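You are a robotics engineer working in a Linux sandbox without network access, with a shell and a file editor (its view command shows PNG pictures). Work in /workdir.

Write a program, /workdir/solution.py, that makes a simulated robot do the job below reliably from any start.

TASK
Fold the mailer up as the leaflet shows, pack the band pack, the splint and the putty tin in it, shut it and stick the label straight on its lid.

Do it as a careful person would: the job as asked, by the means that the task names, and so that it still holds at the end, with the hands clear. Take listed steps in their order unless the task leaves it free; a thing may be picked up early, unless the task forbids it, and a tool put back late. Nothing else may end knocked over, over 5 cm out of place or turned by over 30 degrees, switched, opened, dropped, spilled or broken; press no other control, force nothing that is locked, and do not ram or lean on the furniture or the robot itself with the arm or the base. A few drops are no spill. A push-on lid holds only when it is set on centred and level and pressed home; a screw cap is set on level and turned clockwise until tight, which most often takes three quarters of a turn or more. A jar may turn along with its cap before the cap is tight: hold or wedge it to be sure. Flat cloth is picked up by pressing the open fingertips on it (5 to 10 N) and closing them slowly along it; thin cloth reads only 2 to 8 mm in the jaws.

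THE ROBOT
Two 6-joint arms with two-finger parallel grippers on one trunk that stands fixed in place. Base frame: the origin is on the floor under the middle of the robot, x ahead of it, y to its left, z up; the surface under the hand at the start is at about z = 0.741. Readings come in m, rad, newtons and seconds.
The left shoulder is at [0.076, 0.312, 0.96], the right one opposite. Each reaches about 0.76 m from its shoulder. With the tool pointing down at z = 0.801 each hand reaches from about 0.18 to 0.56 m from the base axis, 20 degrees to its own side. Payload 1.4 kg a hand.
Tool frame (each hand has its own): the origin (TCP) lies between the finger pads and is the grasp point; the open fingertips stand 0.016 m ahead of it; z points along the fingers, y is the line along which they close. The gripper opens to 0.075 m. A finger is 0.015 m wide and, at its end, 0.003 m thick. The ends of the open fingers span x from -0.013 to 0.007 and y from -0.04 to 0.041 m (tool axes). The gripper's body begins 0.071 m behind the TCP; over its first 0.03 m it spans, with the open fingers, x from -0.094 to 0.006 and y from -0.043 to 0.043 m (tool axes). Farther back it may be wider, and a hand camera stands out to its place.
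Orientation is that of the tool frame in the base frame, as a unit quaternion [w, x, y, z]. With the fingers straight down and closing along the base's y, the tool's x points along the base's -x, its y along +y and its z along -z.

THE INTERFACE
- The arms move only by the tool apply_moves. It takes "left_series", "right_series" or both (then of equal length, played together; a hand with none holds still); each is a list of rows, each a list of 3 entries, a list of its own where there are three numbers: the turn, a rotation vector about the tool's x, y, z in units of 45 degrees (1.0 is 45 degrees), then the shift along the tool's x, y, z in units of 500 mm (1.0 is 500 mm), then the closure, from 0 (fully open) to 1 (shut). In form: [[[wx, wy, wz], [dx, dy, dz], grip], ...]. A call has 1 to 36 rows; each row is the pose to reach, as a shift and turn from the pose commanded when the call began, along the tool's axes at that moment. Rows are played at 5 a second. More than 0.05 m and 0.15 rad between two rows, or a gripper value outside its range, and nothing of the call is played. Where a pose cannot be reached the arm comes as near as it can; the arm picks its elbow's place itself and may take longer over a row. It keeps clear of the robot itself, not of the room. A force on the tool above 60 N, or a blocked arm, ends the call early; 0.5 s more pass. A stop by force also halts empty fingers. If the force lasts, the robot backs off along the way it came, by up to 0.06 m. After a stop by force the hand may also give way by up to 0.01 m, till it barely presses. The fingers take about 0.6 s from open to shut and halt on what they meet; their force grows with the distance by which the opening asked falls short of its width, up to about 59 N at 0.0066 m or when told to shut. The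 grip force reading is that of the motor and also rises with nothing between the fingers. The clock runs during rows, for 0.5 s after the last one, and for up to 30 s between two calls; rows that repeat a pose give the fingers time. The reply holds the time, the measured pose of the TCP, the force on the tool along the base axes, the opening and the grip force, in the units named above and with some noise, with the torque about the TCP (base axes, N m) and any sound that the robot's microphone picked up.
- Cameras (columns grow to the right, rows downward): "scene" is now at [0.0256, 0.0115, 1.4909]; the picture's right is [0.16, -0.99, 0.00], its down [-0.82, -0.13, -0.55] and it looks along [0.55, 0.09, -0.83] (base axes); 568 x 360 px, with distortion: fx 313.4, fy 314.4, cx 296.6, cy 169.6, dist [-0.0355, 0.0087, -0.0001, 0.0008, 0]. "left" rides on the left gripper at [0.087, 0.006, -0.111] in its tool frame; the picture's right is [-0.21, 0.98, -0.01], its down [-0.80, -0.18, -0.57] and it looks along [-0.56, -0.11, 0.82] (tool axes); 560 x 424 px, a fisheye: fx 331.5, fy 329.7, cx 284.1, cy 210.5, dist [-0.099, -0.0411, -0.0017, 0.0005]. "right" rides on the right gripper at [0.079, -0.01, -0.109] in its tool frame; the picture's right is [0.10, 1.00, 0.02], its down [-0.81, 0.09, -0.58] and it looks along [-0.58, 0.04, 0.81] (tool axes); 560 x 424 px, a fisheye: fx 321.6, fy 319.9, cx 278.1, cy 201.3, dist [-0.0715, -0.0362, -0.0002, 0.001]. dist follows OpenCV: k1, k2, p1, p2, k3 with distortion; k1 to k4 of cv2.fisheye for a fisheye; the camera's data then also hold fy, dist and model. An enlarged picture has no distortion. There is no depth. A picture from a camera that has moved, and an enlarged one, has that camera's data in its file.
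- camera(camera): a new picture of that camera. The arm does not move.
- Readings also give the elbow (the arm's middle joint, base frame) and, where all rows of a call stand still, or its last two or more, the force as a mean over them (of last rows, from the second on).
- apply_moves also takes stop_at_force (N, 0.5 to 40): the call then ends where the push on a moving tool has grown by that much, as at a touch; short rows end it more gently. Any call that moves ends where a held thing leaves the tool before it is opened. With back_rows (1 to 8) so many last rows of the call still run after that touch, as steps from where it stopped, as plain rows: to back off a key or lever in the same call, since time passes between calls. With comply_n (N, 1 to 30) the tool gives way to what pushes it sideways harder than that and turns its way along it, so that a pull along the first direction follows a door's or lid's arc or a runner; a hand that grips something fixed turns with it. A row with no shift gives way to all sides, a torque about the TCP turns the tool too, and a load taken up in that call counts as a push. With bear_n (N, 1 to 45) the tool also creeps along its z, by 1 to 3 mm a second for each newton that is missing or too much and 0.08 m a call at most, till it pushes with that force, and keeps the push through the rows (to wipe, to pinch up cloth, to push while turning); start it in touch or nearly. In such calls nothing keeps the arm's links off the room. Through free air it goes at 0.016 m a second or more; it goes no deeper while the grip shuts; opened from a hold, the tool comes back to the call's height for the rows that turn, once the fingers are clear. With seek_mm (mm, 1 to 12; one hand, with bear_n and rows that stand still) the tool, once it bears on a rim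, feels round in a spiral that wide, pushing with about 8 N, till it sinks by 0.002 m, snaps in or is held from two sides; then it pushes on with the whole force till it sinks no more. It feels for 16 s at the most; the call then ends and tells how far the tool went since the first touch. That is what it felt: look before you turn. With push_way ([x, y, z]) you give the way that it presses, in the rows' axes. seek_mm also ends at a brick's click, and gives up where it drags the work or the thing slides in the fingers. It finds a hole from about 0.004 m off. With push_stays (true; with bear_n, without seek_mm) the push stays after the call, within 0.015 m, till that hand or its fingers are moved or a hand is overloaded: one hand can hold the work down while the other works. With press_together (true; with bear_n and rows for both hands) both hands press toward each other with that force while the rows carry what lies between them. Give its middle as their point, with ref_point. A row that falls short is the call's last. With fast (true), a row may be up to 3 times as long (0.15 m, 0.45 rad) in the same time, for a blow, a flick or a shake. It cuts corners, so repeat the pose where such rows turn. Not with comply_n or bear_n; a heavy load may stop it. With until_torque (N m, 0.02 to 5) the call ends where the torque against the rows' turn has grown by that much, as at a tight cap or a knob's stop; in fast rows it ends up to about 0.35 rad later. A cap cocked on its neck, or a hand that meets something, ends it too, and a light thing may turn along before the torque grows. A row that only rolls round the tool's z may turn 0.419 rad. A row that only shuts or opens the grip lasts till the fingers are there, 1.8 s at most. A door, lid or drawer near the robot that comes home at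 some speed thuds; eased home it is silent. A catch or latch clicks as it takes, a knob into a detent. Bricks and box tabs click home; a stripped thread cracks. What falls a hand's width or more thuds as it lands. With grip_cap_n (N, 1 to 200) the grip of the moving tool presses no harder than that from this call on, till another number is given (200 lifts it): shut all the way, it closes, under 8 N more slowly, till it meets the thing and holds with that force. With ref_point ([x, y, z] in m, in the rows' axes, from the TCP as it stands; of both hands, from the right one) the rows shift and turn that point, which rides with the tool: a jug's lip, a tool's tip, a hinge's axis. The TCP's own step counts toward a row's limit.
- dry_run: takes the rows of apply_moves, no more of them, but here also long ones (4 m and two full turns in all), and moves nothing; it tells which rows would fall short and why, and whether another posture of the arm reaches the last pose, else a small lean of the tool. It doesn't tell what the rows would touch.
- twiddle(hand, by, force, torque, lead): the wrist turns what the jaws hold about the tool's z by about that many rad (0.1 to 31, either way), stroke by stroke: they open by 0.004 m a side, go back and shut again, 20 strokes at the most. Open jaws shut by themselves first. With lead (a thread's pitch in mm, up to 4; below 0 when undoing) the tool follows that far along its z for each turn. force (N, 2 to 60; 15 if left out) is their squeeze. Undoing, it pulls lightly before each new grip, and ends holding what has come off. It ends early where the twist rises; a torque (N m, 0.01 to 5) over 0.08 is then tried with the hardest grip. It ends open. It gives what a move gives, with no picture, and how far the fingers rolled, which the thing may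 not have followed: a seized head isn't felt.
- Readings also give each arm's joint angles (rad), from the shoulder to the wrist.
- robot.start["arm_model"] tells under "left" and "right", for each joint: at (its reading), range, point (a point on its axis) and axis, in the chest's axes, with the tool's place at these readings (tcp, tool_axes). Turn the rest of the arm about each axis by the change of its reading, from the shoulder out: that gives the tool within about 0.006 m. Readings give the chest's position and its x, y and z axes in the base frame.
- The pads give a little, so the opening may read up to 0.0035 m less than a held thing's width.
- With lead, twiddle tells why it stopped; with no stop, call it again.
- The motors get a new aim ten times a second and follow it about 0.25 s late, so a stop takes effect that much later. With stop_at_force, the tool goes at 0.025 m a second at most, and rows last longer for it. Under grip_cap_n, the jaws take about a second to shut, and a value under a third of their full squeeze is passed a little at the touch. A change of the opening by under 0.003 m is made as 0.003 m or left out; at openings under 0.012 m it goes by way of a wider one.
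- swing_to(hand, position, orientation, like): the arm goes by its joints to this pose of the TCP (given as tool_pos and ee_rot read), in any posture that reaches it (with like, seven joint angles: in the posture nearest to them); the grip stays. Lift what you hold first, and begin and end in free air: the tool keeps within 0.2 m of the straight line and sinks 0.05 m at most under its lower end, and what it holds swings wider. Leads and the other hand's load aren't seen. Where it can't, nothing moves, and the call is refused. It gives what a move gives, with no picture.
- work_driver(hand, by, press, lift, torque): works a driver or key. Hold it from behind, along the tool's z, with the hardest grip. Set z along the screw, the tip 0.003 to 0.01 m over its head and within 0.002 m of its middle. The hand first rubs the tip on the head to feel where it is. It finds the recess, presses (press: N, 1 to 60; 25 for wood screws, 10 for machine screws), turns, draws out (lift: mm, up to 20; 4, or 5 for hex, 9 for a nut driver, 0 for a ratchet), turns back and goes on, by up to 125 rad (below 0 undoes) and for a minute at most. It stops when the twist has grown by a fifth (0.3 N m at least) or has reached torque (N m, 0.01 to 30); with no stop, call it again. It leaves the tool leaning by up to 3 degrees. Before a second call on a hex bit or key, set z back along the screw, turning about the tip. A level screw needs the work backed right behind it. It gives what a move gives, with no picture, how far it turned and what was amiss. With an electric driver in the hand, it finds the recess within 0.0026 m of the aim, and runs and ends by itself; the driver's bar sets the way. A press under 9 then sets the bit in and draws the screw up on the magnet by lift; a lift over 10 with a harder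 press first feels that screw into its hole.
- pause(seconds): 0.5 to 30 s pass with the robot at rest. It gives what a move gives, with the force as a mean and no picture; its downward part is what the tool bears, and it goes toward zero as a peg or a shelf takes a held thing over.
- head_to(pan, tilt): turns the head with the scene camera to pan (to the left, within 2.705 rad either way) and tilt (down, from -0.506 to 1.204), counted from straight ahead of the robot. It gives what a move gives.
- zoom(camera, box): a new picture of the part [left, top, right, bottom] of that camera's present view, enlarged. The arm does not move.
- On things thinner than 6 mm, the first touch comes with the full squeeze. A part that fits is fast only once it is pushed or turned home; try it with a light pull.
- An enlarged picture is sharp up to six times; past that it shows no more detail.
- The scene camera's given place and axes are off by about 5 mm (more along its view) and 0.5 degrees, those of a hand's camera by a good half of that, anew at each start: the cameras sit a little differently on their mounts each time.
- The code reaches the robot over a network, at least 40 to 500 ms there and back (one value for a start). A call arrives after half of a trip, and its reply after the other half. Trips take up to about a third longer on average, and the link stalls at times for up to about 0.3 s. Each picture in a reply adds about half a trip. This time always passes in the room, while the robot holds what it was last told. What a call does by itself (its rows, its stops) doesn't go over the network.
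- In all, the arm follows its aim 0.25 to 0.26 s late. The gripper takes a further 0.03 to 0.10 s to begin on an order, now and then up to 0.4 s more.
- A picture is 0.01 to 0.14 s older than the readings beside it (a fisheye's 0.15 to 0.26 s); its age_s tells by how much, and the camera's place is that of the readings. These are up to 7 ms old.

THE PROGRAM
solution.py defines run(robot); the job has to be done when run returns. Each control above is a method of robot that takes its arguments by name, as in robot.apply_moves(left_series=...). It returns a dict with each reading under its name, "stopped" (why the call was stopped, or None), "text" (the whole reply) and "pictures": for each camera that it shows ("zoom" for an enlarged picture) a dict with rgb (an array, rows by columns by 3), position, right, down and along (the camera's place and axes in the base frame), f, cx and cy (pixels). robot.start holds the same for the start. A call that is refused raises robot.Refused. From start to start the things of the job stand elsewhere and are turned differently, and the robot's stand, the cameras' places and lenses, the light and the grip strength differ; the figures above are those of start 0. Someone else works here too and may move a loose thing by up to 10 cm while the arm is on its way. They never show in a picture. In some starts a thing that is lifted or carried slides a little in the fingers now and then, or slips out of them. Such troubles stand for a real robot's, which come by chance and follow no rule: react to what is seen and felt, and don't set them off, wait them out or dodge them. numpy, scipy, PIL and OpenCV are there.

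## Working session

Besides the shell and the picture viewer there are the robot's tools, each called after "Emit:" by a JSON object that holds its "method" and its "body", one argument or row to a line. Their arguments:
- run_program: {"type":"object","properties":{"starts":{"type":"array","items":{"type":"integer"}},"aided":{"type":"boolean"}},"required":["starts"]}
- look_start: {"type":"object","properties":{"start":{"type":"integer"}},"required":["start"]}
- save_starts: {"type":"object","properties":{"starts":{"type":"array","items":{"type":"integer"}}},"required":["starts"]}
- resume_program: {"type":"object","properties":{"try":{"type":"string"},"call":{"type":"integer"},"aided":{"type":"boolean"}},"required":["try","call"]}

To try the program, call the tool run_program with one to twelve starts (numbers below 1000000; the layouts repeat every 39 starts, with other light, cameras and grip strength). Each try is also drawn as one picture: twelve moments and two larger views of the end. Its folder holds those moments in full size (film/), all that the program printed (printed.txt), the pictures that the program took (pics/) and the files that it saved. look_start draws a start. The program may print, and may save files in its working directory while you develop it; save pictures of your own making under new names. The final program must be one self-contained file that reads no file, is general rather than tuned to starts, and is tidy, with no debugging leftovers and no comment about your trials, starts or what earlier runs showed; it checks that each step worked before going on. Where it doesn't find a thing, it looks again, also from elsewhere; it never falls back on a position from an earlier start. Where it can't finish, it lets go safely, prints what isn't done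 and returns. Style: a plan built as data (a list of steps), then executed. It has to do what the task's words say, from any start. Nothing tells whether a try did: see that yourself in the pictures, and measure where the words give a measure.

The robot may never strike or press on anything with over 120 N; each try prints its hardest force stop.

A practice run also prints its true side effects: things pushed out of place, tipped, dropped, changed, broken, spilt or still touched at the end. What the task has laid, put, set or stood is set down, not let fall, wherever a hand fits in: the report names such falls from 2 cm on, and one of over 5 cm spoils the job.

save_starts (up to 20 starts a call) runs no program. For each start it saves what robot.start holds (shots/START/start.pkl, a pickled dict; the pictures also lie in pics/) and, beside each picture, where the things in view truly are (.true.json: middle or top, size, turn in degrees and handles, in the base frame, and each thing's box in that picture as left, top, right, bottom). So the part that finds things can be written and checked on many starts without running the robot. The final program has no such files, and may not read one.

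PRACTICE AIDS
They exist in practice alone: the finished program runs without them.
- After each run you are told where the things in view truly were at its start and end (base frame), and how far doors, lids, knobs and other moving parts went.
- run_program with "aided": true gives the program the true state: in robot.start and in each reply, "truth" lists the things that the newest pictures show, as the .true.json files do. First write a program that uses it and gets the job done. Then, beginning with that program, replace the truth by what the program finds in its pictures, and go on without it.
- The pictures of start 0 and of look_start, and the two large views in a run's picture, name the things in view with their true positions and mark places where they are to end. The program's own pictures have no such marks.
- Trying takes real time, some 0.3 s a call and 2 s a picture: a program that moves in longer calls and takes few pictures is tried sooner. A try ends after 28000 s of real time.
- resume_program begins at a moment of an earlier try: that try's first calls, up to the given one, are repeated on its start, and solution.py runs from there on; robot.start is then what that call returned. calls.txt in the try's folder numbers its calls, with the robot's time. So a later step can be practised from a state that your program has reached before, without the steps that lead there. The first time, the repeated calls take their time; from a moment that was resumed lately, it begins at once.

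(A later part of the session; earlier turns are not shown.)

```bash
cd /workdir && cat src/core.py && cat src/work.py
```

```text
import contextlib
import copy
import math
import re
from collections import Counter
from dataclasses import dataclass, field, replace
from functools import partial
from itertools import combinations, product
from typing import Callable

import cv2
import numpy as np
from scipy.ndimage import binary_fill_holes, minimum_filter1d
from scipy.optimize import least_squares
from scipy.sparse.csgraph import dijkstra
from scipy.spatial.transform import Rotation

MM = 0.001
DEG = math.pi / 180
EX, EY, EZ = np.eye(3)
HANDS = ("left", "right")
OTHER = {"left": "right", "right": "left"}
SIDE = {"left": -1, "right": 1}


class Trouble(Exception):
    """Something that did not work."""


# ---------------------------------------------------------------- geometry
# Poses are 4 x 4 matrices. Most functions also take stacks of them.

def unit(v):
    v = np.asarray(v, float)
    return v / (np.linalg.norm(v, axis=-1, keepdims=True) + 1e-12)


def rot(vector):
    vector = np.array(vector, float)
    return cv2.Rodrigues(vector)[0] if vector.ndim == 1 else Rotation.from_rotvec(vector).as_matrix()


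def rotvec(matrix):
    return Rotation.from_matrix(np.array(matrix)).as_rotvec()


def pose(turn=None, place=(0, 0, 0)):
    turn, place = np.eye(3) if turn is None else turn, np.asarray(place, float)
    T = np.zeros(np.broadcast_shapes(turn.shape[:-2], place.shape[:-1]) + (4, 4))
    T[..., :3, :3], T[..., :3, 3], T[..., 3, 3] = turn, place, 1
    return T


def level(x, y, z, yaw):
    T = pose(None, np.stack(np.broadcast_arrays(x, y, z, yaw)[:3], -1))
    T[..., 0, 0], T[..., 0, 1], T[..., 1, 0], T[..., 1, 1] = np.cos(yaw), -np.sin(yaw), np.sin(yaw), np.cos(yaw)
    return T


def yaw_of(T):
    return np.arctan2(T[..., 1, 0], T[..., 0, 0])


def inverse(T):
    back = np.swapaxes(T[..., :3, :3], -1, -2)
    return pose(back, -(back @ T[..., :3, 3:])[..., 0])


def apply(T, points):
    """Points taken through a pose; a stack of poses gives a stack of point sets."""
    points = np.asarray(points, float)
    shift = T[..., None, :3, 3] if T.ndim > 2 and points.ndim > 1 else T[..., :3, 3]
    return points @ np.swapaxes(T[..., :3, :3], -1, -2) + shift


def axes(z, x):
    """The turn whose z axis is z and whose x axis is as near x as it can be."""
    z = unit(z)
    x = unit(np.asarray(x, float) - z * np.dot(x, z))
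    return np.column_stack([x, np.cross(z, x), z])


def about(point, vector):
    """A turn by a rotation vector about a line through a point."""
    R = rot(vector)
    return pose(R, point - R @ np.asarray(point, float))


def blend(A, B, share):
    share = np.asarray(share, float)[..., None]
    turn = rotvec(A[:3, :3].T @ B[:3, :3])
    return pose(A[:3, :3] @ rot(turn * share), A[:3, 3] + (B[:3, 3] - A[:3, 3]) * share)


def gap(A, B):
    """Distance and angle between poses."""
    cosine = (np.sum(A[..., :3, :3] * B[..., :3, :3], axis=(-1, -2)) - 1) / 2
    return np.linalg.norm(A[..., :3, 3] - B[..., :3, 3], axis=-1), np.arccos(np.clip(cosine, -1, 1))


def wrap(angle, period=2 * math.pi):
    return (angle + period / 2) % period - period / 2


def along_outline(corners, step):
    """Points on a closed outline, and the outline's direction at each."""
    points, ways = [], []
    for a, b in zip(corners, np.roll(corners, -1, 0)):
        count = max(1, round(np.linalg.norm(b - a) / step))
        points.append(a + np.outer((np.arange(count) + 0.5) / count, b - a))
        ways.append(np.tile(unit(b - a), (count, 1)))
    return np.vstack(points), np.vstack(ways)


# ---------------------------------------------------------------- arms
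# Joint vectors: base yaw, shoulder, elbow, wrist pitch, wrist yaw, roll, with the same signs for both arms.

ARM_BASE = {"left": np.array([0.06, 0.3, 0.96]), "right": np.array([0.06, -0.3, 0.96])}
LINKS = np.array([[0.02, 0, 0], [0, 0, 0.264], [0.245, 0, 0.06], [0.074, 0, 0], [0, 0, 0], [0.1663, 0, -0.044]])
JOINT_AXES = np.array([EZ, EY, EY, EY, -EZ, EX])
JOINT_SKEWS = np.array([np.cross(np.eye(3), axis) for axis in JOINT_AXES])
FLANGE = np.array([[0.0, 0, 1], [0, 1, 0], [-1, 0, 0]])
JOINT_LOW = np.array([-2.5, -1.535, -1.535, -1.535, -1.535, -2.059])
JOINT_HIGH = np.array([2.5, 2.059, 1.483, 1.535, 1.535, 2.059])
JOINT_STIFFNESS = np.array([80.0, 80, 80, 10, 10, 10])
JOINT_LAG = np.array([0.003, 0.007, 0.005, 0.005, 0.006, 0.004])
TIP = (-1 * MM, 0, 16 * MM)
PALM = (7 * MM, 0, -62 * MM)


def reading_from_joints(hand, q):
    s = SIDE[hand]
    return [float(v) for v in (s * q[0], q[1], 0, q[2] + math.pi / 2, q[3], s * q[4] + math.pi / 2, s * q[5])]


def forward(hand, q):
    """The tool's pose, and a point on each joint's axis with that axis."""
    q = np.asarray(q, float)
    R, p = np.broadcast_to(np.eye(3), q.shape[:-1] + (3, 3)), np.broadcast_to(ARM_BASE[hand], q.shape[:-1] + (3,))
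    points, lines = [], []
    for j, skew in enumerate(JOINT_SKEWS):
        points.append(p)
        lines.append(R @ JOINT_AXES[j])
        angle = q[..., j, None, None]
        R = R @ (np.eye(3) + np.sin(angle) * skew + (1 - np.cos(angle)) * (skew @ skew))
        p = p + R @ LINKS[j]
    return pose(R @ FLANGE, p), np.stack(points, -2), np.stack(lines, -2)


def joint_room(q):
    return np.minimum(q - JOINT_LOW, JOINT_HIGH - q).min(-1)


def solve_arm(hand, T):
    """Joints for a tool pose, elbow up, and their least distance from a limit (below 0: out of reach)."""
    F = T[..., :3, :3] @ FLANGE.T
    x, y, z = np.moveaxis(T[..., :3, 3] - F @ LINKS[5] - ARM_BASE[hand], -1, 0)
    yaw = np.arctan2(y, x)
    c, s = np.cos(yaw)[..., None], np.sin(yaw)[..., None]
    ahead, across = c * F[..., 0, :] + s * F[..., 1, :], c * F[..., 1, :] - s * F[..., 0, :]
    side = -np.arcsin(np.clip(across[..., 0], -1, 1))
    pitch = np.arctan2(-F[..., 2, 0], ahead[..., 0])
    roll = np.arctan2(-across[..., 2], across[..., 1])
    r = np.hypot(x, y) - LINKS[0, 0] - LINKS[3, 0] * np.cos(pitch)
    h = z + LINKS[3, 0] * np.sin(pitch)
    upper, fore, span = LINKS[1, 2], math.hypot(LINKS[2, 0], LINKS[2, 2]), np.hypot(r, h)
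    bend = np.arccos(np.clip((span ** 2 - upper ** 2 - fore ** 2) / (2 * upper * fore), -1, 1))
    shoulder = np.arctan2(r, h) - np.arctan2(fore * np.sin(bend), upper + fore * np.cos(bend))
    elbow = bend - math.atan2(LINKS[2, 0], LINKS[2, 2])
    q = np.stack([yaw, shoulder, elbow, wrap(pitch - shoulder - elbow), side, roll], -1)
    return q, np.minimum(joint_room(q), 8 * (upper + fore - 0.005 - span))


def pushing(hand, T, force, at=TIP):
    """The pose to ask of the soft joints so that a point of the tool, stopped at T, pushes with this force."""
    q = solve_arm(hand, T)[0]
    _, points, lines = forward(hand, q)
    levers = np.cross(lines, apply(T, at)[..., None, :] - points)
    return forward(hand, q + (levers @ np.asarray(force, float)[..., None])[..., 0] / JOINT_STIFFNESS)[0]


def gravity_torques(hand, q):
    T, points, lines = forward(hand, q)
    middles = np.concatenate([(points[..., 1:4, :] + points[..., 2:5, :]) / 2, points[..., 4:5, :],
                              apply(T, [-0.044, 0, -0.095])[..., None, :]], -2)
    weights = -9.81 * np.triu(np.tile([1.24, 0.85, 0.46, 0.35, 0.6], (6, 1)), -1)
    moments = weights @ middles - weights.sum(1)[:, None] * points
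    return lines[..., 0] * moments[..., 1] - lines[..., 1] * moments[..., 0]


# ---------------------------------------------------------------- cameras

class View:
    """A picture with its camera's lens and place."""

    def __init__(self, data):
        self.rgb = cv2.GaussianBlur(np.asarray(data["rgb"], np.float32), (0, 0), 0.8)
        u, _, vt = np.linalg.svd(np.column_stack([data["right"], data["down"], data["along"]]))
        self.given = pose(u @ vt, data["position"])
        self.pose = self.given
        self.focal = np.array([data["f"], data.get("fy", data["f"])], float)
        self.centre = np.array([data["cx"], data["cy"]], float)
        self.model = data.get("model")
        self.dist = np.asarray(data.get("dist", np.zeros(5)), float)
        self.size = np.array(self.rgb.shape[1::-1])

    def project(self, points, place=None):
        T = self.pose if place is None else place
        c = (np.asarray(points, float) - T[:3, 3]) @ T[:3, :3]
        k = self.dist
        if self.model == "fisheye":
            r = np.hypot(c[..., 0], c[..., 1]) + 1e-12
            t = np.minimum(np.arctan2(r, c[..., 2]), 1.25)
            t2 = t * t
            xy = c[..., :2] * (t * (1 + t2 * (k[0] + t2 * (k[1] + t2 * (k[2] + t2 * k[3])))) / r)[..., None]
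        else:
            xy = c[..., :2] / np.maximum(c[..., 2:], 1e-3)
            if self.model:
                x, y = xy[..., 0], xy[..., 1]
                r2 = np.minimum(x * x + y * y, 3.0)
                g = 1 + r2 * (k[0] + r2 * (k[1] + r2 * k[4]))
                xy = np.stack([x * g + 2 * k[2] * x * y + k[3] * (r2 + 2 * x * x),
                               y * g + 2 * k[3] * x * y + k[2] * (r2 + 2 * y * y)], -1)
        return xy * self.focal + self.centre

    def rays(self, pixels):
        xy = (np.asarray(pixels, float) - self.centre) / self.focal
        k = self.dist
        if self.model == "fisheye":
            d = np.linalg.norm(xy, axis=-1, keepdims=True) + 1e-12
            t = np.linspace(0, 1.2, 240)
            t = np.interp(d, t * (1 + k[0] * t ** 2 + k[1] * t ** 4 + k[2] * t ** 6 + k[3] * t ** 8), t)
            c = np.concatenate([xy / d * np.sin(t), np.cos(t)], -1)
        else:
            if self.model:
                xy = cv2.undistortPoints(xy.reshape(-1, 1, 2), np.eye(3), k).reshape(xy.shape)
            c = np.concatenate([xy, np.ones_like(xy[..., :1])], -1)
            c /= np.linalg.norm(c, axis=-1, keepdims=True)
        return c @ self.pose[:3, :3].T

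    def on_plane(self, pixels, height):
        d, o = self.rays(pixels), self.pose[:3, 3]
        return o + d * ((height - o[2]) / np.minimum(d[..., 2:], -1e-3))

    def inside(self, pixels, border=2):
        return np.all((pixels >= border) & (pixels <= self.size - 1 - border), axis=-1)


def sample(image, pixels):
    """Values of an image at a grid of fractional pixels."""
    pixels = np.asarray(pixels, np.float32)
    return cv2.remap(image, pixels[..., 0], pixels[..., 1], cv2.INTER_LINEAR, borderMode=cv2.BORDER_REPLICATE)


def read_pose(reply, hand):
    w, x, y, z = reply[hand + "_ee_rot"]
    return pose(Rotation.from_quat([x, y, z, w]).as_matrix(), reply[hand + "_tool_pos"])


def quaternion(T):
    x, y, z, w = Rotation.from_matrix(T[:3, :3]).as_quat()
    return [float(w), float(x), float(y), float(z)]



# ---------------------------------------------------------------- working on the mailer

ROUGH_TABLE_HEIGHT = 0.741
BRACE = np.array([0.52, 0.52, 0])
PARKED = {hand: pose(axes(-EZ, -EX), (0.27, -0.45 * SIDE[hand], 1.0)) for hand in HANDS}


@dataclass
class Stroke:
    """Stops with the tool poses chosen for them."""

    hand: str
    stops: list
    poses: np.ndarray
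    cost: float = 0.0

    def __getitem__(self, part):
        return Stroke(self.hand, self.stops[part], self.poses[part])


class Bench:
    """The robot together with what is known of the things on the table."""

    def __init__(self, rig):
        self.rig, self.arms, self.eyes = rig, rig.arms, Eyes(rig)
        self.mailer = level(0.4, 0, ROUGH_TABLE_HEIGHT, 0)
        self.seen = {name: 0.0 for name in PANELS}  # the creases as they were last measured
        self.angles = dict(self.seen)  # and as they should be by now
        self.edge = self.table_hue = self.label = None
        self.things, self.items = {}, {}  # points to keep clear of; the things to pack
        self.holds, self.clamps = {}, set()
        self.achieved = set()  # what was heard or checked and is not looked at again
        self.passed, self.attempts = set(), Counter()  # of the plan's steps
        self.troubled = False  # whether anything went wrong in the last attempt
        self.random = np.random.default_rng(0)
        self.whim = np.zeros((3, 3))  # a liking for other postures, after a failure

    def inland(self, points):
        """How far points are behind the table's near edge."""
        return points[..., 0] - self.edge[0] - self.edge[1] * points[..., 1]

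    def put(self, name, item):
        self.items[name], self.things[name] = item, box_points(item.place, item.size)

    def shift(self, mailer):
        """Takes note of a new pose of the mailer, and of what is packed in it."""
        for name in self.achieved & set(ITEMS):
            self.put(name, replace(self.items[name], place=mailer @ inverse(self.mailer) @ self.items[name].place))
        self.mailer = mailer

    def rehearse(self, action, mailer, items=()):
        """Whether an action gets as far as its first move, with the mailer at a pose and only these loose things about."""
        def plan(hand, *choices):
            stroke = Bench.plan(trial, hand, *choices)
            trial.room(hand).route(PARKED[hand], stroke.poses[0], stroke.stops[0].closure, self.random)
            return stroke

        def halt(*_):
            raise StopIteration

        trial = copy.copy(self)
        trial.mailer, trial.plan, trial.travel = mailer, plan, halt
        trial.things = {name: cloud for name, cloud in self.things.items() if name in items or name not in ITEMS}
        try:
            action(trial)
        except Trouble:
            return False
        except StopIteration:
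            pass
        return True

    def locked_creases(self):
        """The creases that are not measured: of what still lies flat, is locked or is hidden under the lid."""
        def flat(name):
            return not name or not self.angles[name] and not self.seen[name] and flat(PANELS[name][0])

        known = {name: self.angles[name] for name in PANELS if flat(name) or name in LID_PANELS[1:] and self.angles["lid"] > LOWERED}
        for hand in HANDS:
            if f"{hand} side" in self.achieved:
                known.update(zip(side_panels(hand), (89.6, 80, 99, 89.5, 89.5)))
        if {"left side", "right side"} <= self.achieved:
            known.update(front=89, back=90)
        return known

    def room(self, hand, angles=None, without=(), other=None):
        """The room for a hand, with the other arm where it is, or at the given poses and closure."""
        points = [apply(self.mailer, raised_points({**self.angles, **(angles or {})}, without))]
        points += [cloud for name, cloud in self.things.items() if name not in without]
        arm = self.arms[OTHER[hand]]
        return Room(self.arms[hand], self.mailer[2, 3], np.vstack(points),
                    whole_arm(arm.hand, *(other or ([arm.at, arm.aim], arm.closure))))

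    def plan(self, hand, *choices):
        """The best of several lists of stops, as a stroke. The other arm is taken to be out of the way."""
        found, trouble, other = [], None, (PARKED[OTHER[hand]], 1.0)
        for stops in choices:
            stops = [replace(stop, costs=stop.costs + np.sum(stop.poses[:, :3, :3] * self.whim, (1, 2))) for stop in stops]
            try:
                found.append((*plan_stroke(self.mailer, stops, (self.room(hand, stop.angles, stop.without, other)
                                                                for stop in stops)), stops))
            except Trouble as error:
                trouble = error
        if not found:
            raise trouble
        poses, cost, stops = min(found, key=lambda entry: entry[1])
        return Stroke(hand, stops, poses, cost)

    def plan_either(self, stops_for):
        """The stroke of the hand that makes it more easily."""
        found = []
        for hand in HANDS:
            with contextlib.suppress(Trouble):
                found.append(self.plan(hand, stops_for(hand)))
        if not found:
            raise Trouble("neither hand has reach and room for the stroke")
        return min(found, key=lambda stroke: stroke.cost)

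    def travel(self, hand, goal, closure=1.0):
        """Takes a hand through free air to a pose."""
        self.let_go(hand)
        arm = self.arms[hand]
        if arm.astray:
            self.rig.come_to_rest(hand)
        joints = self.room(hand).route(arm.aim, goal, min(closure, arm.closure), self.random)
        if not self.rig.follow(hand, joints, closure):
            raise Trouble(f"the {hand} hand was stopped on its way")

    def begin(self, stroke):
        """Travels to a stroke's first stop and gives the rest of it."""
        self.travel(stroke.hand, stroke.poses[0], stroke.stops[0].closure)
        return stroke[1:]

    def pushed(self, stroke, extra=0.0):
        return [pushing(stroke.hand, T, self.mailer[:3, :3] @ stop.force + extra, stop.at)
                for stop, T in zip(stroke.stops, stroke.poses)]

    def play(self, *strokes, extra=0.0):
        """Plays a stroke, or two together; a hand that holds the mailer braces against the push."""
        paths = {stroke.hand: [(T, stop.closure) for stop, T in zip(stroke.stops, self.pushed(stroke, extra))]
                 for stroke in strokes}
        stops = strokes[0].stops
        for hand, (T, force) in self.holds.items():
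            paths[hand] = [pushing(hand, T, force - self.mailer[:3, :3] @ (BRACE * stop.force)) for stop in stops]
        if not self.rig.move(paths, [stop.speed for stop in stops]):
            raise Trouble("a hand was stopped in its stroke")

    def short_of(self, stroke):
        return apply(stroke.poses[-1], TIP) - apply(self.arms[stroke.hand].at, TIP)

    def settle(self, stroke, most=4.0, repeats=3):
        """At a stroke's last stop, pushes on harder or softer (by so many newtons at most) till the tips are there."""
        way, extra = unit(np.diff(apply(stroke.poses[-2:], TIP), axis=0)[0]), 0.0
        for _ in range(repeats):
            lag = self.short_of(stroke) @ way
            if abs(lag) > MM:
                extra = np.clip(extra + 220 * lag, -most / 2, most)
                self.play(stroke[-1:], extra=extra * way)
        return extra * way

    def home_in(self, hand, goal, within=0.8 * MM):
        """In free air, makes up for what the tool falls short of a pose."""
        arm = self.arms[hand]
        for _ in range(3):
            lag = apply(goal, TIP) - apply(arm.at, TIP)
            if not within < np.linalg.norm(lag) < 0.012:
                break
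            self.rig.move({hand: [pose(None, 0.7 * lag) @ arm.aim]})

    def holding_pose(self, hand, stop, strokes, press, berth=0.0):
        """The best of a stop's poses for a hand that has to leave room for these strokes, and a berth besides."""
        stops = [stop for stroke in strokes for stop in stroke.stops]
        poses = np.vstack([[*stroke.poses, *self.pushed(stroke)] for stroke in strokes])
        room = self.room(hand, without=stop.without, other=(poses, min(stop.closure for stop in stops)))
        room.other = room.other[0], room.other[1] + berth
        swept = [raised_points({**self.angles, **passed.angles}, stop.without) for passed in stops]
        room.points = np.vstack([room.points, apply(self.mailer, np.vstack(swept))])
        room.points = room.points[np.unique((room.points / 0.01).round(), axis=0, return_index=True)[1]]
        brace = -BRACE * max((stop.force for stop in stops), key=lambda force: math.hypot(*force[:2]))
        return plan_stroke(self.mailer, [replace(stop, force=brace - press * EZ)], [room])[0][0]

    def bear_down(self, hand, T, press):
        force = -press * EZ * 0.165 / max(0.165, gap(T, pushing(hand, T, -press * EZ))[0])
        for force in np.outer((1, 0.8, 0.6), force):
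            self.holds[hand] = T, force
            if self.rig.move({hand: [pushing(hand, T, force * share) for share in (0, 0.2, 0.45, 0.7, 1)]},
                             [0.07, 0.1, 0.16, 0.16, 0.16]):
                return
        raise Trouble(f"the {hand} hand cannot hold the mailer down")

    def pinning(self, spots, *strokes, press=16, height=3, berth=0.0):
        """A pose for the hand that these strokes leave free, with its shut tips on the mailer at one of the spots."""
        hand = OTHER[strokes[0].hand]
        spots = [spot for spot in spots if self.inland(apply(self.mailer, np.array([*spot, 0]) * MM)) > 0.022]
        if not spots:
            raise Trouble("the mailer has no table under it where it is to be held down")
        like = near(2, self.mailer[:3, :3].T @ (0.15, 0.25 * SIDE[hand], -1), 45)
        return self.holding_pose(hand, either([touch((*spot, height), EZ, like) for spot in spots]), strokes, press, berth)

    def hold(self, spots, *strokes, press=16, **where):
        """Pins the mailer down for these strokes."""
        hand, T = OTHER[strokes[0].hand], self.pinning(spots, *strokes, press=press, **where)
        self.travel(hand, pose(None, 0.02 * EZ) @ T)
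        self.bear_down(hand, T, press)

    @contextlib.contextmanager
    def pinch(self, stroke):
        """Takes a panel between the fingers at a stroke's first stop, for as long as the rest of it is played."""
        self.clamp(stroke.hand, stroke.poses[0], 0, stroke.stops[0].closure)
        del self.holds[stroke.hand]
        yield stroke[1:]
        self.holds[stroke.hand] = stroke.poses[-1], np.zeros(3)
        self.let_go(stroke.hand)

    def clamp(self, hand, T, press, closure=closure_for(44)):
        """Holds the mailer by a panel."""
        self.travel(hand, T @ DRAWN_BACK, closure)
        self.rig.move({hand: [T]})
        self.home_in(hand, T, 2 * MM)
        self.rig.grip(hand, 1)
        self.clamps.add(hand)
        self.bear_down(hand, T, press)

    def let_go(self, hand):
        if hand in self.holds:
            T, force = self.arms[hand].at, self.holds.pop(hand)[1]
            lift = pose(None, 0.022 * EZ)
            away = [lift @ T]
            if hand in self.clamps:
                self.clamps.remove(hand)
                away = [(goal, closure_for(44)) for goal in (T, T, T, T @ DRAWN_BACK, lift @ T @ DRAWN_BACK)]
            self.rig.move({hand: [pushing(hand, T, force * share) for share in (0.7, 0.45, 0.2, 0)] + away}, 0.16)

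    def step_back(self):
        """Takes both hands out of the head camera's way."""
        for hand in sorted(HANDS, key=lambda hand: hand in self.holds):
            if gap(self.arms[hand].aim, PARKED[hand])[0] > 0.01:
                self.travel(hand, PARKED[hand])

    @contextlib.contextmanager
    def trying(self, what):
        """Parks the hands after a piece of work, however it went."""
        try:
            yield
            self.step_back()
        except Trouble as trouble:
            print(f"Could not {what}: {trouble}.")
            self.troubled = True
            self.recover()

    def recover(self):
        """After trouble: takes the force off both hands, opens them a little, draws them back and parks them."""
        self.holds, self.clamps = {}, set()
        for _ in range(3):
            with contextlib.suppress(Trouble):
                for hand, arm in self.arms.items():
                    if gap(arm.at, PARKED[hand])[0] > 0.03:
                        self.rig.come_to_rest(hand)
                        arm.load, loose = 0.0, closure_for(min(75, arm.opening / MM + 14 * (arm.opening > 1.5 * MM)))
                        self.rig.release(hand, loose)
                        ways = arm.at @ pose(None, self.random.normal(0, 0.015, (40, 3))) @ DRAWN_BACK
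                        ways = pose(None, 0.015 * EZ) @ ways
                        self.rig.move({hand: [ways[np.argmax(self.room(hand).clearance(ways, loose))]]})
                return self.step_back()


def on_panel(name, x, y, angles, off=0, **more):
    """A stop with the fingertips on a panel's outside, at a place of the flat blank (mm), or so far off it."""
    place = folded(angles)[name]
    return touch(apply(place, np.array([x, y, -off]) * MM) / MM, -place[:3, 2], angles=angles, **more)


FINGER_EDGES = np.array([(x, side * (2.5 + 0.37 * back), 16 - back) for back in range(0, 50, 4)
                         for x in (7, -9 - 1.27 * back) for side in (-1, 1)]) * MM


def behind(name, x, y, angles, like, off=0, **more):
    """A stop with shut fingers laid on a panel's outside, their tips over a place of the flat blank (mm)."""
    place, outline = folded(angles)[name], PANELS[name][3]
    costs = like(TURNS)
    turns = place[:3, :3].T @ TURNS[np.isfinite(costs)]
    flat = pose(turns, np.array([x, y, 0]) * MM - turns @ TIP)
    points = apply(flat, FINGER_EDGES)
    over = np.all((points[..., :2] > outline.min(0)[:2]) & (points[..., :2] < outline.max(0)[:2]), -1)
    depth = np.where(over, points[..., 2], 0).max(1)
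    flat[:, 2, 3] -= depth + off * MM
    return Stop(place @ flat, costs[np.isfinite(costs)] + ((points[..., 2].max(1) + depth) / 0.03) ** 2, angles, **more)


def astride(name, x, y, angles, bends, ways, **more):
    """A stop with a finger on each face of a panel and the tips at a place of the flat blank (mm).

    bends: what the panel's own crease may be, the best first; ways: where the tool may point, in degrees from the blank's x.
    """
    ways = np.asarray(ways, float) * DEG
    turns = np.array([axes(z, s * np.cross(EZ, z)) for s in (1, -1) for z in rot(np.outer(ways, EZ)) @ EX])
    flat = pose(turns, np.array([x, y, 1.5]) * MM - turns @ TIP)
    poses = np.vstack([folded({**angles, name: bend})[name] @ flat for bend in bends])
    costs = np.repeat(((np.array(bends) - bends[0]) / 25) ** 2, len(flat))
    return Stop(poses, costs, angles, grasps=np.tile(np.arange(len(flat)), len(bends)), **{"without": (name,), **more})
```

```bash
cd /workdir && W=200 sh s.sh 175_start413 "pack the band pack" "pack the splint" | head -40; cat runs/175_start413/printed.txt | tail -5; ls runs/175_start413; grep -n "grip_cap" runs/175_start413/calls.txt | tail -12
```

```text
@#479] pack band pack (0); lid=7 Lw=-4 Rw=-8(!-15); lid=7 Rw=-8(!-15);

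bads.pkl
calls.txt
film
film.png
log.txt
pics
printed.txt
snaps.pkl
solution.py
```

```bash
cd /workdir && sed -n 479,505p runs/175_start413/calls.txt | cut -c1-220; grep -n "class Rig" src/motion.py; sed -n '/^class Rig/,/^class Room/p' src/motion.py | head -170; tail -5 runs/175_start413/printed.txt
```

```text
479 1115.2 s zoom
480 1115.7 s zoom
481 1116.0 s zoom
482 1116.3 s zoom
483 1120.2 s apply_moves
484 1121.3 s pause
485 1121.5 s camera
486 1123.2 s apply_moves
487 1124.0 s apply_moves
488 1127.1 s apply_moves
489 1129.1 s apply_moves
490 1134.4 s apply_moves
491 1136.0 s apply_moves
492 1136.8 s apply_moves
493 1137.7 s apply_moves
494 1139.1 s apply_moves
495 1140.3 s apply_moves
496 1141.4 s apply_moves
497 1143.6 s apply_moves
498 1148.8 s apply_moves
499 1149.0 s zoom
500 1149.3 s zoom
501 1149.6 s zoom
502 1150.0 s zoom
503 1150.3 s zoom
504 1156.6 s apply_moves
505 1157.8 s pause
332:class Rig:
class Rig:
    """The robot, moved by true poses of its tools."""

    def __init__(self, robot):
        self.robot = robot
        self.arms = {hand: Arm(hand, robot.start) for hand in HANDS}
        self.heard = ""
        self.balked = False  # whether an arm has come too near the robot itself

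    def note(self, reply):
        self.heard += reply["text"]
        for arm in self.arms.values():
            arm.update(reply)
        return reply

    def wait(self, seconds=0.5):
        self.note(self.robot.pause(seconds=seconds))

    def come_to_rest(self, hand):
        """After a stop, makes the commanded pose known again: it becomes the one that is read."""
        arm, read = self.arms[hand], self.arms[hand].read
        with contextlib.suppress(self.robot.Refused):
            self.note(self.robot.swing_to(hand=hand, position=read[:3, 3].tolist(), orientation=quaternion(read),
                                          like=reading_from_joints(hand, solve_arm(hand, read)[0])))
        arm.told, arm.sent, arm.astray = read, read, False

    def move(self, paths, speed=0.1, **options):
        """Plays paths of equal length together: {hand: [pose or (pose, closure), ...]}."""
        return self.play(self.rows_along({hand: [(self.arms[hand].to_read(goal[0]), goal[1]) if isinstance(goal, tuple)
                                                 else (self.arms[hand].to_read(goal), None) for goal in path]
                                          for hand, path in paths.items()}, speed), **options)

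    def rows_along(self, paths, speed):
        rows = {hand: [] for hand in paths}
        last = {hand: (self.arms[hand].told, self.arms[hand].closure) for hand in paths}
        for goals, pace in zip(zip(*paths.values()), np.broadcast_to(speed, len(next(iter(paths.values()))))):
            goals = {hand: (T, last[hand][1] if closure is None else closure) for hand, (T, closure) in zip(paths, goals)}
            gaps = np.array([gap(last[hand][0], goals[hand][0]) for hand in paths])
            count = max(1, math.ceil(5 * np.max(gaps / [pace, 0.5]) - 0.05))
            shares = np.arange(1, count + 1) / count
            for hand in paths:
                (A, a), (B, b) = last[hand], goals[hand]
                rows[hand] += zip(blend(A, B, shares), a + (b - a) * shares)
            last = goals
        return rows

    def follow(self, hand, joints, closure):
        """Goes through joint vectors as briskly as rows allow; the fingers move half way."""
        q = np.vstack([np.linspace(a, b, 200) for a, b in zip(joints, joints[1:])])
        T = forward(hand, q)[0]
        shifts, turns = gap(T[:-1], T[1:])
        rows = np.cumsum(np.maximum(shifts / 0.033, turns / 0.105))
        count = max(1, math.ceil(rows[-1]))
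        chosen = np.searchsorted(rows, rows[-1] * np.arange(1, count + 1) / count - 1e-9) + 1
        closures = [self.arms[hand].closure] * (count // 2) + [closure] * count
        return self.play({hand: list(zip(self.arms[hand].to_read(T[chosen]), closures))})

    def play(self, rows, slips=4, **options):
        """Plays rows of read poses and closures; tells whether all were played to the full.

        Card that only brushes both fingers stops the robot like a lost thing: so many such slips are passed over.
        """
        total = len(next(iter(rows.values())))
        size = math.ceil(total / math.ceil(total / 36))
        for first in range(0, total, size):
            series, before = {}, {hand: dict(vars(self.arms[hand])) for hand in rows}
            for hand, steps in rows.items():
                arm, steps = self.arms[hand], steps[first:first + size]
                moves = inverse(arm.sent) @ np.array([arm.send(T) for T, _ in steps])
                series[hand + "_series"] = [[(rotvec(T[:3, :3]) / (45 * DEG)).tolist(), (T[:3, 3] / 0.5).tolist(),
                                             float(np.clip(closure, 0, 1))] for T, (_, closure) in zip(moves, steps)]
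                arm.closure = steps[-1][1]
            try:
                reply = self.note(self.robot.apply_moves(**series, **options))
            except self.robot.Refused as refusal:
                for hand in rows:
                    vars(self.arms[hand]).update(before[hand])
                raise Trouble(f"a move was refused: {refusal}") from refusal
            for hand in rows:
                self.arms[hand].astray |= f"{hand} hand out of reach" in reply["text"]
            self.balked |= bool(re.search("would meet|near the", reply["text"]))
            shortfalls = np.array(re.findall(r"short by (\S+) m and (\S+) rad", reply["text"]), float).reshape(-1, 2)
            if not reply["stopped"] and np.all(shortfalls < (0.008, 0.04)):
                continue
            wanted = {hand: [(arm.told, arm.closure)] for hand, arm in self.arms.items()}
            slipped = re.search(r"row (\d+).*left the tool", reply["text"])
            for hand in HANDS if slipped else rows:
                if reply["stopped"] or self.arms[hand].astray:
                    self.come_to_rest(hand)
            if not (slipped and slips):
                return False
            rest = {hand: steps[min(first + int(slipped[1]), total) - 1:] for hand, steps in rows.items()}
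            wanted.update({hand: steps[:1] for hand, steps in rest.items()})
            return self.play(self.rows_along(wanted, 0.16), slips - 1) and self.play(rest, slips - 1, **options)
        return True

    def grip(self, hand, closure, **options):
        return self.play({hand: [(self.arms[hand].told, closure)] * 2}, **options)

    def release(self, hand, closure):
        """Opens the fingers and only then lifts the cap on their force, as they are slow to begin."""
        self.grip(hand, closure)
        self.grip(hand, closure, grip_cap_n=200)
```

```bash
cd /workdir && grep -n -i "pack the band" -A25 runs/175_start413/log.txt | cut -c1-260 | head -50; grep -il "crack" runs/17*/log.txt runs/16*/log.txt runs/14*/log.txt; cat exp/dev.py | head -90
```

```text
98:STEP [1115s #479] pack the band pack (0) cpu 159
99-  CARRY band pack [413 -357 759] -177 to [413 96 768] 179
100-  SEEN [1149s] [407 43 759] -91 err[-7 2] -0.7 c[96] 0s | lid=7 Lw=-4 Rw=-8(!-15)
101-  ITEM band pack [415 99 762] -0 err[-7 5] -0.3 size[82 49 19] [83 49 18] tilt 0 in [-56 7 3] 90
102-  SEEN [1149s] [407 43 759] -91 err[-7 2] -0.6 c[96] 0s | lid=7 Rw=-8(!-15)
103-STEP [1149s #501] pack the splint (0) cpu 163
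104-  CARRY splint [433 473 759] 88 to [412 -13 767] -1
105-  SEEN [1186s] [407 43 759] -91 err[-7 2] -0.6 c[96] 0s | lid=7 Lw=-3 Rw=-8(!-15)
106-  ITEM splint [410 -9 762] -1 err[-10 2] -0.7 size[76 45 19] [74 45 19] tilt 0 in [52 3 3] 90
107-  SEEN [1186s] [407 43 759] -91 err[-7 2] -0.6 c[96] 0s | lid=7 Lw=-3 Rw=-8(!-15)
108-STEP [1186s #522] pack the putty tin (0) cpu 166
109-  CARRY putty tin [324 490 759] -2 to [415 44 762] 44
110-  SEEN [1219s] [408 43 759] -91 err[-6 1] -0.6 c[96] 0s | lid=7 Lw=-3 Rw=-8(!-15)
111-  ITEM putty tin [413 45 762] -4 err[-7 2] 78.4 size[49 49 18] [50 50 20] tilt 0 in [-2 5 3] 87
112-  SEEN [1219s] [408 43 759] -91 err[-6 1] -0.6 c[96] 0s | lid=7 Lw=-4 Rw=-8(!-15)
113-STEP [1219s #541] bend the lid's wings (0) cpu 171
114-  SEEN [1258s] [406 44 759] -92 err[-7 2] -0.5 c[96] 1s | lid=7 Lw=51 Rw=50
115-STEP [1258s #553] bend the tuck flap (0) cpu 175
116-   not at [406 44 759] -92 her hand has reach and room for the stroke 
117-   not at [410 10 759] -86 her hand has reach and room for the stroke 
118-   MOVED band pack [1273s] [3 24 0] 5 
119-   MOVED splint [1273s] [13 24 0] 5 
120-   MOVED putty tin [1273s] [8 24 0] 4 
121-  DRAG 2 to [416 70 759] -86, got to [416 70 759] -86
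122-  SEEN [1280s] [413 66 759] -87 err[-7 1] -0.3 c[96] 0s | lid=7 Lw=51 Rw=50
123-why: reach 1 of 12
runs/175_start413/log.txt
runs/146_start236/log.txt

# ---- development helpers
import time,pickle,traceback,base64,zlib
np.set_printoptions(formatter={'float':lambda v:'%.0f'%v},linewidth=200)
_LOG=open('log.txt','w')
NOW=[0,0];FELL=[];UNTIL=[]
def log(*a):
    _LOG.write(' '.join(map(str,a))+'\n');_LOG.flush()
def print(*a): log('PRINT',*a)
TRUE_NAMES={'front wall':'front','back wall':'back','lid':'lid','tuck flap':'tuck'};SHORT={'front':'F','back':'B','lid':'lid','tuck':'tuck'}
for _s in HANDS:
    for _n,_m,_k in (('front ear','front ear','fe'),('back ear','back ear','be'),('outer wall','outer','o'),('wall top','top','t'),('inner wall','inner','i'),('lid wing','wing','w')):
        TRUE_NAMES[f'{_s} {_n}']=f'{_s} {_m}';SHORT[f'{_s} {_m}']=_s[0].upper()+_k
TRUTH={};TRUE_ANGLES={};FRESH=set()
def take_truth(r):
    if r.get('truth'): FRESH.clear()
    for t in r.get('truth') or []:
        TRUTH[t['name']]=t
        if 'now' in t and t['name'][7:] in TRUE_NAMES: TRUE_ANGLES[TRUE_NAMES[t['name'][7:]]]=t['now'];FRESH.add(TRUE_NAMES[t['name'][7:]])
KNOWN=('stops so far','time_s','chest','head pan','left joints','right joints')+tuple(h+'_'+k for h in HANDS for k in ('tool','ee','contact','moment','opening','grip','joint','elbow','mean'))
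def callers(n=7): return '>'.join(f.name for f in traceback.extract_stack()[-n-2:-2] if f.name[0] not in '_<' and f.name not in('play','move','note','execute','perform'))
def wrapped(owner,name):
    def deco(f):
        space=globals() if owner is None else None
        old=space[name] if space else getattr(owner,name)
        def _new(*a,**k): return f(old,*a,**k)
        space.__setitem__(name,_new) if space else setattr(owner,name,_new)
    return deco
@wrapped(Eyes,'corrected')
def _(old,self,r,camera):
    _moved(r);return old(self,r,camera)
def _moved(r):
    before=dict(TRUTH);take_truth(r);NOW[1]+=1
    if any(TRUTH[n]['centre'][2]<.6 for n in ('mailer',*ITEMS) if n in TRUTH) and not FELL: FELL.append(1);raise RuntimeError('fell')
    for n in ('mailer','label',*ITEMS):
        c,d=before.get(n),TRUTH.get(n)
        if c and not VERB[0] and (math.dist(c['centre'],d['centre'])>.004 or abs(c['yaw']-d['yaw'])>2) and not (n!='mailer' and re.search('carry|label',callers(14))) and not (n=='mailer' and re.search('slide|drag',callers(14))):
            log('   MOVED',n,f"[{NOW[0]:.0f}s]",np.subtract(d['centre'],c['centre'])*1000,'%.0f'%(d['yaw']-c['yaw']),callers())
@wrapped(Rig,'note')
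def _(old,self,r):
    NOW[0]=r['time_s'];_moved(r)
    e=' ; '.join(l for l in r['text'].replace(r['stopped'] or '@','').split('\n') if l and not l.startswith(KNOWN))
    if e or r['stopped']: log('   >>',f"[{r['time_s']:.0f}s]",r['stopped'] or '',e[:200],callers())
    return old(self,r)
Bench.tip=lambda self,hand:apply(inverse(self.mailer)@self.arms[hand].at,TIP)/MM
def true_mailer():
    m=TRUTH['mailer'];return level(*m['centre'][:2],(m['centre'][2]+sum(m['foot_top_z']))/3-0.0015,m['yaw']*DEG)
def pstr(T): return f"{T[:3,3]*1000} {yaw_of(T)/DEG:.0f}"
def estr(T,t,period=360): return f"err{(T[:2,3]-t['centre'][:2])*1000} {wrap(yaw_of(T)/DEG-t['yaw'],period):.1f}" if t else ''
def astr(b):
    s=''
    for n,k in SHORT.items():
        a,t=b.angles[n],TRUE_ANGLES.get(n,0)
        if 'top' in n: continue
        if 'inner' in n: h=n.split()[0];a,t=rolled(b.angles,h),t+TRUE_ANGLES.get(h+' top',0)
        if n in b.locked_creases() and (n not in FRESH or abs(a-t)<4): continue
        if abs(a)>2.5 or n in FRESH and abs(t)>4: s+=f" {k}={a:.0f}"+(f"(!{t:.0f})" if n in FRESH and abs(a-t)>4 else '')
    return s
@wrapped(MailerFit,'track')
def _(old,*a):
    r=old(*a);COVER.append(r[2]);return r
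COVER=[]
@wrapped(None,'find_mailer')
def _(old,b):
    COVER.clear();t=time.process_time()
    try: old(b)
    finally: log(f"  SEEN [{NOW[0]:.0f}s] {pstr(b.mailer)} {estr(b.mailer,TRUTH.get('mailer'))} c{np.array(COVER)*100} {time.process_time()-t:.0f}s |"+astr(b))
@wrapped(None,'find_blank')
def _(old,b):
    old(b);log(f"  BLANK {pstr(b.mailer)} {estr(b.mailer,TRUTH.get('mailer'))} dz{(b.mailer[2,3]-true_mailer()[2,3])*1e3 if TRUTH else 0:.1f} edge {b.edge[0]:.3f} {b.edge[1]:.2f}")
@wrapped(None,'find_item')
def _(old,b,n):
    was=b.items.get(n)
    try: old(b,n)
    except Trouble: log('  ITEM',n,'NOT FOUND');raise
    i,t=b.items[n],TRUTH.get(n)
    if not was or gap(was.place,i.place)[0]>.003 or 'pack' in callers(2): log(f"  ITEM {n} {pstr(i.place)} {estr(i.place,t,180)} size{i.size*1e3}",*((np.array(t['size'])*1e3,'tilt',t['tilt']) if t else ()),'in',pstr(inverse(b.mailer)@i.place))
@wrapped(None,'find_label')
def _(old,b):
    old(b);t=TRUTH.get('label');log(f"  LABEL {pstr(b.label)} {estr(b.label,t)}",'dz%.1f'%((b.label[2,3]-t['centre'][2])*1e3) if t else '')
def snapshot(b):
    d={k:v for k,v in vars(b).items() if k not in('rig','arms','eyes','random','items')};d['items']={n:vars(i) for n,i in b.items.items()}
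    return dict(bench=d,arms={h:(a.errors,a.mount) for h,a in b.arms.items()},correction=b.eyes.correction,call=NOW[1])
SNAPS=[]
@wrapped(None,'perform')
def _(old,b,step,attempt):
    SNAPS.append(pickle.loads(pickle.dumps(snapshot(b))));pickle.dump(SNAPS,open('snaps.pkl','wb'))
    log(f"STEP [{NOW[0]:.0f}s #{NOW[1]}] {step.what} ({attempt}) cpu {time.process_time():.0f}");old(b,step,attempt)
@wrapped(Trouble,'__init__')
def _(old,self,*a):
```

```bash
cd /workdir; grep -n -i "crack" runs/175_start413/log.txt runs/146_start236/log.txt | cut -c1-300; grep -n -B12 -i "crack" runs/175_start413/log.txt | cut -c1-220
```

```text
runs/175_start413/log.txt:43:   >> [424s]  heard: crack set_aside>carry>grip
runs/146_start236/log.txt:115:   >> [1070s]  heard: crack carry
31-  DRAG 2 to [358 115 759] -82, got to [358 115 759] -82
32-  SEEN [299s] [361 115 759] -82 err[-7 2] -0.1 c[96] 0s | F=79 Lbe=36
33-   MOVED mailer [325s] [6 -39 110] 0 
34-   MOVED mailer [335s] [-5 19 -29] 1 
35-   MOVED mailer [344s] [-3 18 -59] 0 
36-   MOVED mailer [347s] [0 2 -21] 0 pinch>let_go
37-  SEEN [356s] [357 116 759] -82 err[-7 2] 0.1 c[96] 2s | F=79 B=43 Lbe=4 Ri=5 Rw=-8
38-STEP [356s #184] stand the back wall up (0) cpu 39
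39-   MOVED mailer [380s] [4 -1 0] -1 
40-   [380s] 6/6 lag[3 -7 -15]: l tip[-28 3 46] z[5 -2 -7] F[-5 8 12] o0 r tip[142 -23 -4] z[-3 -0 -8] F[-1 -2 25] o0  Lw=6 F=70 B=141 Ri=-1 lid=26 Rbe=-7 Rw=-15 Rt=7
41-  SEEN [404s] [358 114 759] -84 err[-10 1] -0.8 c[93] 3s | F=68 B=90 lid=8 tuck=5(!0) Lbe=-7 Lw=15 Rbe=-23 Ro=8 Ri=4 Rw=-8
42-STEP [404s #200] stand the front wall up (0) cpu 47
43:   >> [424s]  heard: crack set_aside>carry>grip
```

```bash
cd /workdir && sed -n 42,52p runs/175_start413/log.txt | cut -c1-220; grep -n "ITEM band" runs/175_start413/log.txt | head -3; sed -n 200,222p runs/175_start413/calls.txt | tr '\n' ';'; echo; sed -n 112,120p runs/146_start236/log.txt | cut -c1-220; grep -il "crack" runs/*/log.txt runs/*/printed.txt | tr '\n' ' '; ls runs/175_start413/pics | awk -F_ '$1>=198 && $1<=225' | tr '\n' ' '
```

```text
STEP [404s #200] stand the front wall up (0) cpu 47
   >> [424s]  heard: crack set_aside>carry>grip
  CARRY band pack [312 -209 759] 90 to [416 -360 759] -0
  SEEN [440s] [358 114 759] -84 err[-10 1] -0.9 c[94] 2s | F=68 B=88 lid=10 tuck=5(!0) Lbe=-4 Lw=16(!11) Rbe=-23 Ro=9 Rw=-8
  ITEM band pack [413 -357 759] -177 err[-9 4] 3.0 size[81 48 19] [83 49 18] tilt 0 in [474 4 0] -93
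  DRAG 4 to [389 40 759] -90, got to [389 40 759] -90
  SEEN [466s] [389 41 759] -90 err[-8 2] -0.8 c[94] 1s | F=68 B=83 lid=8 tuck=3 Lbe=-5 Lw=14 Rbe=-18 Ro=4 Ri=2(!6) Rw=-8
   [497s] 10/10 lag[-1 4 -13]: l tip[-5 -7 45] z[-0 6 -7] F[-1 -9 14] o40 r tip[126 10 0] z[-6 -2 -7] F[-1 -1 26] o0  Lfe=-7 F=141 Rfe=-8 Rw=-15 Rt=7
  SEEN [524s] [390 41 759] -90 err[-8 2] 0.1 c[96] 1s | F=88 B=83 lid=9 Lfe=-12 Lbe=-4 Lw=12 Rfe=-12 Rbe=-16 Ri=4 Rw=-8
STEP [524s #250] turn in the left back ear (0) cpu 75
   [547s] 7/7 lag[-1 -2 -4]: l tip[-65 34 19] z[5 5 -6] F[-1 -0 -1] o0 r tip[31 -7 0] z[-1 1 -9] F[-0 -1 15] o0  Lbe=141
4:  ITEM band pack [312 -209 759] 90 err[-8 4] -0.3 size[83 49 19] [83 49 18] tilt 0 in [381 64 0] -178
46:  ITEM band pack [413 -357 759] -177 err[-9 4] 3.0 size[81 48 19] [83 49 18] tilt 0 in [474 4 0] -93
101:  ITEM band pack [415 99 762] -0 err[-7 5] -0.3 size[82 49 19] [83 49 18] tilt 0 in [-56 7 3] 90
200 404.1 s zoom;201 407.6 s zoom;202 407.9 s zoom;203 408.3 s zoom;204 415.8 s apply_moves;205 416.9 s pause;206 417.0 s camera;207 418.7 s apply_moves;208 419.6 s apply_moves;209 420.4 s apply_moves;210 423.6 s apply_moves;211 424.9 s apply_moves;212 428.5 s apply_moves;213 429.5 s apply_moves;214 430.4 s apply_moves;215 431.2 s apply_moves;216 432.0 s apply_moves;217 433.4 s apply_moves;218 434.7 s apply_moves;219 435.7 s apply_moves;220 437.9 s apply_moves;221 440.0 s apply_moves;222 440.1 s zoom;
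PRINT Could not pack the band pack: the band pack is not between the fingers @set_aside>carry>feel.
  SEEN [1050s] [397 16 753] -91 err[2 -2] -0.1 c[96] 0s |
STEP [1050s #509] pack the band pack (1) cpu 100
   >> [1070s]  heard: crack carry
  CARRY band pack [506 -392 753] 123 to [408 -392 753] 172
  SEEN [1076s] [397 16 753] -91 err[2 -2] -0.1 c[96] 0s |
STEP [1076s #529] pack the band pack (2) cpu 101
  ITEM band pack [413 -390 753] -179 err[-2 -1] 1.8 size[78 46 18] [79 46 18] tilt 0 in [406 24 0] -88
  CARRY band pack [413 -390 753] -179 to [403 70 761] 179
runs/111_start25/log.txt runs/146_start236/log.txt runs/175_start413/log.txt 218_zoom.json 218_zoom.png 219_zoom.json 219_zoom.png 220_zoom.json 220_zoom.png 221_zoom.json 221_zoom.png 
```

```bash
cd /workdir && grep -n -i -B4 -A3 "crack" runs/111_start25/log.txt | cut -c1-200; grep -n "grip_cap_n" runs/111_start25/solution.py runs/146_start236/solution.py | cut -c1-160; ls runs/175_start413/pics | grep -v zoom | grep png | tr '\n' ' '; sed -n '/^def has_moved/,/^def /p' src/look.py; sed -n 1,60p runs/146_start236/calls.txt >/dev/null; sed -n 509,530p runs/146_start236/calls.txt | tr '\n' ';'; sed -n '/^def carry(/,/^def /p' runs/146_start236/solution.py | head -40
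```

```text
10-STEP [64s #47] gauge the right hand (0) cpu 4
11-  CAL 12/2.0 9/0.5 3/0.5 2/0.3 1/0.2 2/0.2 2/0.4 2/0.3 2/0.2 2/0.2
12-  SEEN [114s] [454 81 742] -119 err[7 3] 0.8 c[97] 0s |
13-STEP [114s #79] prise up the front wall (0) cpu 5
14:   >> [124s]  heard: crack set_aside>carry>grip
15-   MOVED band pack [126s] [0 0 41] 0 
16-   MOVED band pack [129s] [-1 -1 -19] 0 
17-   MOVED band pack [133s] [-1 -1 -24] 0 
runs/111_start25/solution.py:1554:                        self.rig.grip(hand, loose, grip_cap_n=200)
runs/111_start25/solution.py:2004:    rig.grip(hand, 1, grip_cap_n=10)
runs/111_start25/solution.py:2016:    rig.grip(hand, stroke.stops[6].closure, grip_cap_n=200)
runs/146_start236/solution.py:1653:                        self.rig.grip(hand, loose, grip_cap_n=200)
runs/146_start236/solution.py:2021:                    rig.grip(hand, 1, grip_cap_n=cap)
runs/146_start236/solution.py:2052:        bench.rig.grip(hand, stroke.stops[-1].closure, grip_cap_n=200)
runs/146_start236/solution.py:2172:    rig.grip(hand, 1, grip_cap_n=5)
runs/146_start236/solution.py:2189:    rig.grip(hand, stroke.stops[6].closure, grip_cap_n=200)
000_left.png 000_right.png 000_scene.png 006_scene.png 007_scene.png 009_scene.png 011_scene.png 013_scene.png 015_scene.png 019_left.png 023_left.png 026_left.png 030_left.png 034_left.png 038_left.png 041_left.png 045_left.png 048_left.png 052_left.png 059_right.png 063_right.png 066_right.png 070_right.png 073_right.png 077_right.png 081_right.png 085_right.png 088_right.png 092_right.png 243_right.png 540_right.png 562_left.png 582_left.png 722_scene.png def has_moved(bench, hand, name):
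    """Whether the camera of a hand above a thing shows its print only somewhere else, which is then noted."""
    item = bench.items[name]
    offsets = [apply(inverse(item.place), spot) * (1, 1, 0) for spot in spot_item(hand_view(bench, hand), name, item.place[2, 3])]
    if not offsets or any(np.all(np.abs(offset) < item.size / 2 + 8 * MM) for offset in offsets):
        return False
    bench.put(name, replace(item, place=item.place @ pose(None, min(offsets, key=np.linalg.norm))))
    return True


def find_label(bench):
509 1049.6 s zoom;510 1050.0 s zoom;511 1050.2 s zoom;512 1050.5 s zoom;513 1053.9 s apply_moves;514 1055.0 s pause;515 1055.1 s camera;516 1056.8 s apply_moves;517 1057.6 s apply_moves;518 1058.5 s apply_moves;519 1061.1 s apply_moves;520 1062.3 s apply_moves;521 1064.8 s apply_moves;522 1065.8 s apply_moves;523 1066.6 s apply_moves;524 1067.4 s apply_moves;525 1069.8 s apply_moves;526 1071.2 s apply_moves;527 1073.5 s apply_moves;528 1075.9 s apply_moves;529 1076.0 s zoom;530 1076.3 s zoom;def carry(bench, name, stroke):
    """Plays a carrying stroke, feeling by the jaws' opening whether the thing is still between them."""
    hand, rig, arm, item = stroke.hand, bench.rig, bench.arms[stroke.hand], bench.items[name]

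    def feel():
        if abs(arm.opening - item.size[1]) > 9 * MM:
            raise Trouble(f"the {name} is not between the fingers")

    held = Stroke(hand, [replace(stop, closure=1) for stop in stroke.stops], stroke.poses)
    bench.begin(stroke)
    if has_moved(bench, hand, name):
        raise Trouble(f"the {name} has been moved")
    bench.play(stroke[1:2])
    bench.home_in(hand, stroke.poses[1], 1.5 * MM)
    if np.linalg.norm(bench.short_of(stroke[:2])) > 7 * MM:
        raise Trouble(f"the fingers do not get down beside the {name}")
    rig.grip(hand, 1, grip_cap_n=5)
    feel()
    bench.play(held[2:3])
    feel()
    arm.load = 0.04
    del bench.things[name]
    try:
        bench.play(bench.begin(held[3:5]))
    except Trouble:
        bench.play(bench.begin(held[2:0:-1]))
        raise
    finally:
        bench.put(name, replace(item, place=stroke.poses[5] @ inverse(stroke.poses[1]) @ item.place))
    feel()
    bench.home_in(hand, stroke.poses[4])
    stroke.poses[5:] = pose(None, apply(arm.aim, TIP) - apply(stroke.poses[4], TIP)) @ stroke.poses[5:]
    bench.play(held[5:6])
    rig.grip(hand, stroke.stops[6].closure, grip_cap_n=200)
    arm.load = 0.0
    bench.play(stroke[7:])


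def hook(bench, name):
```

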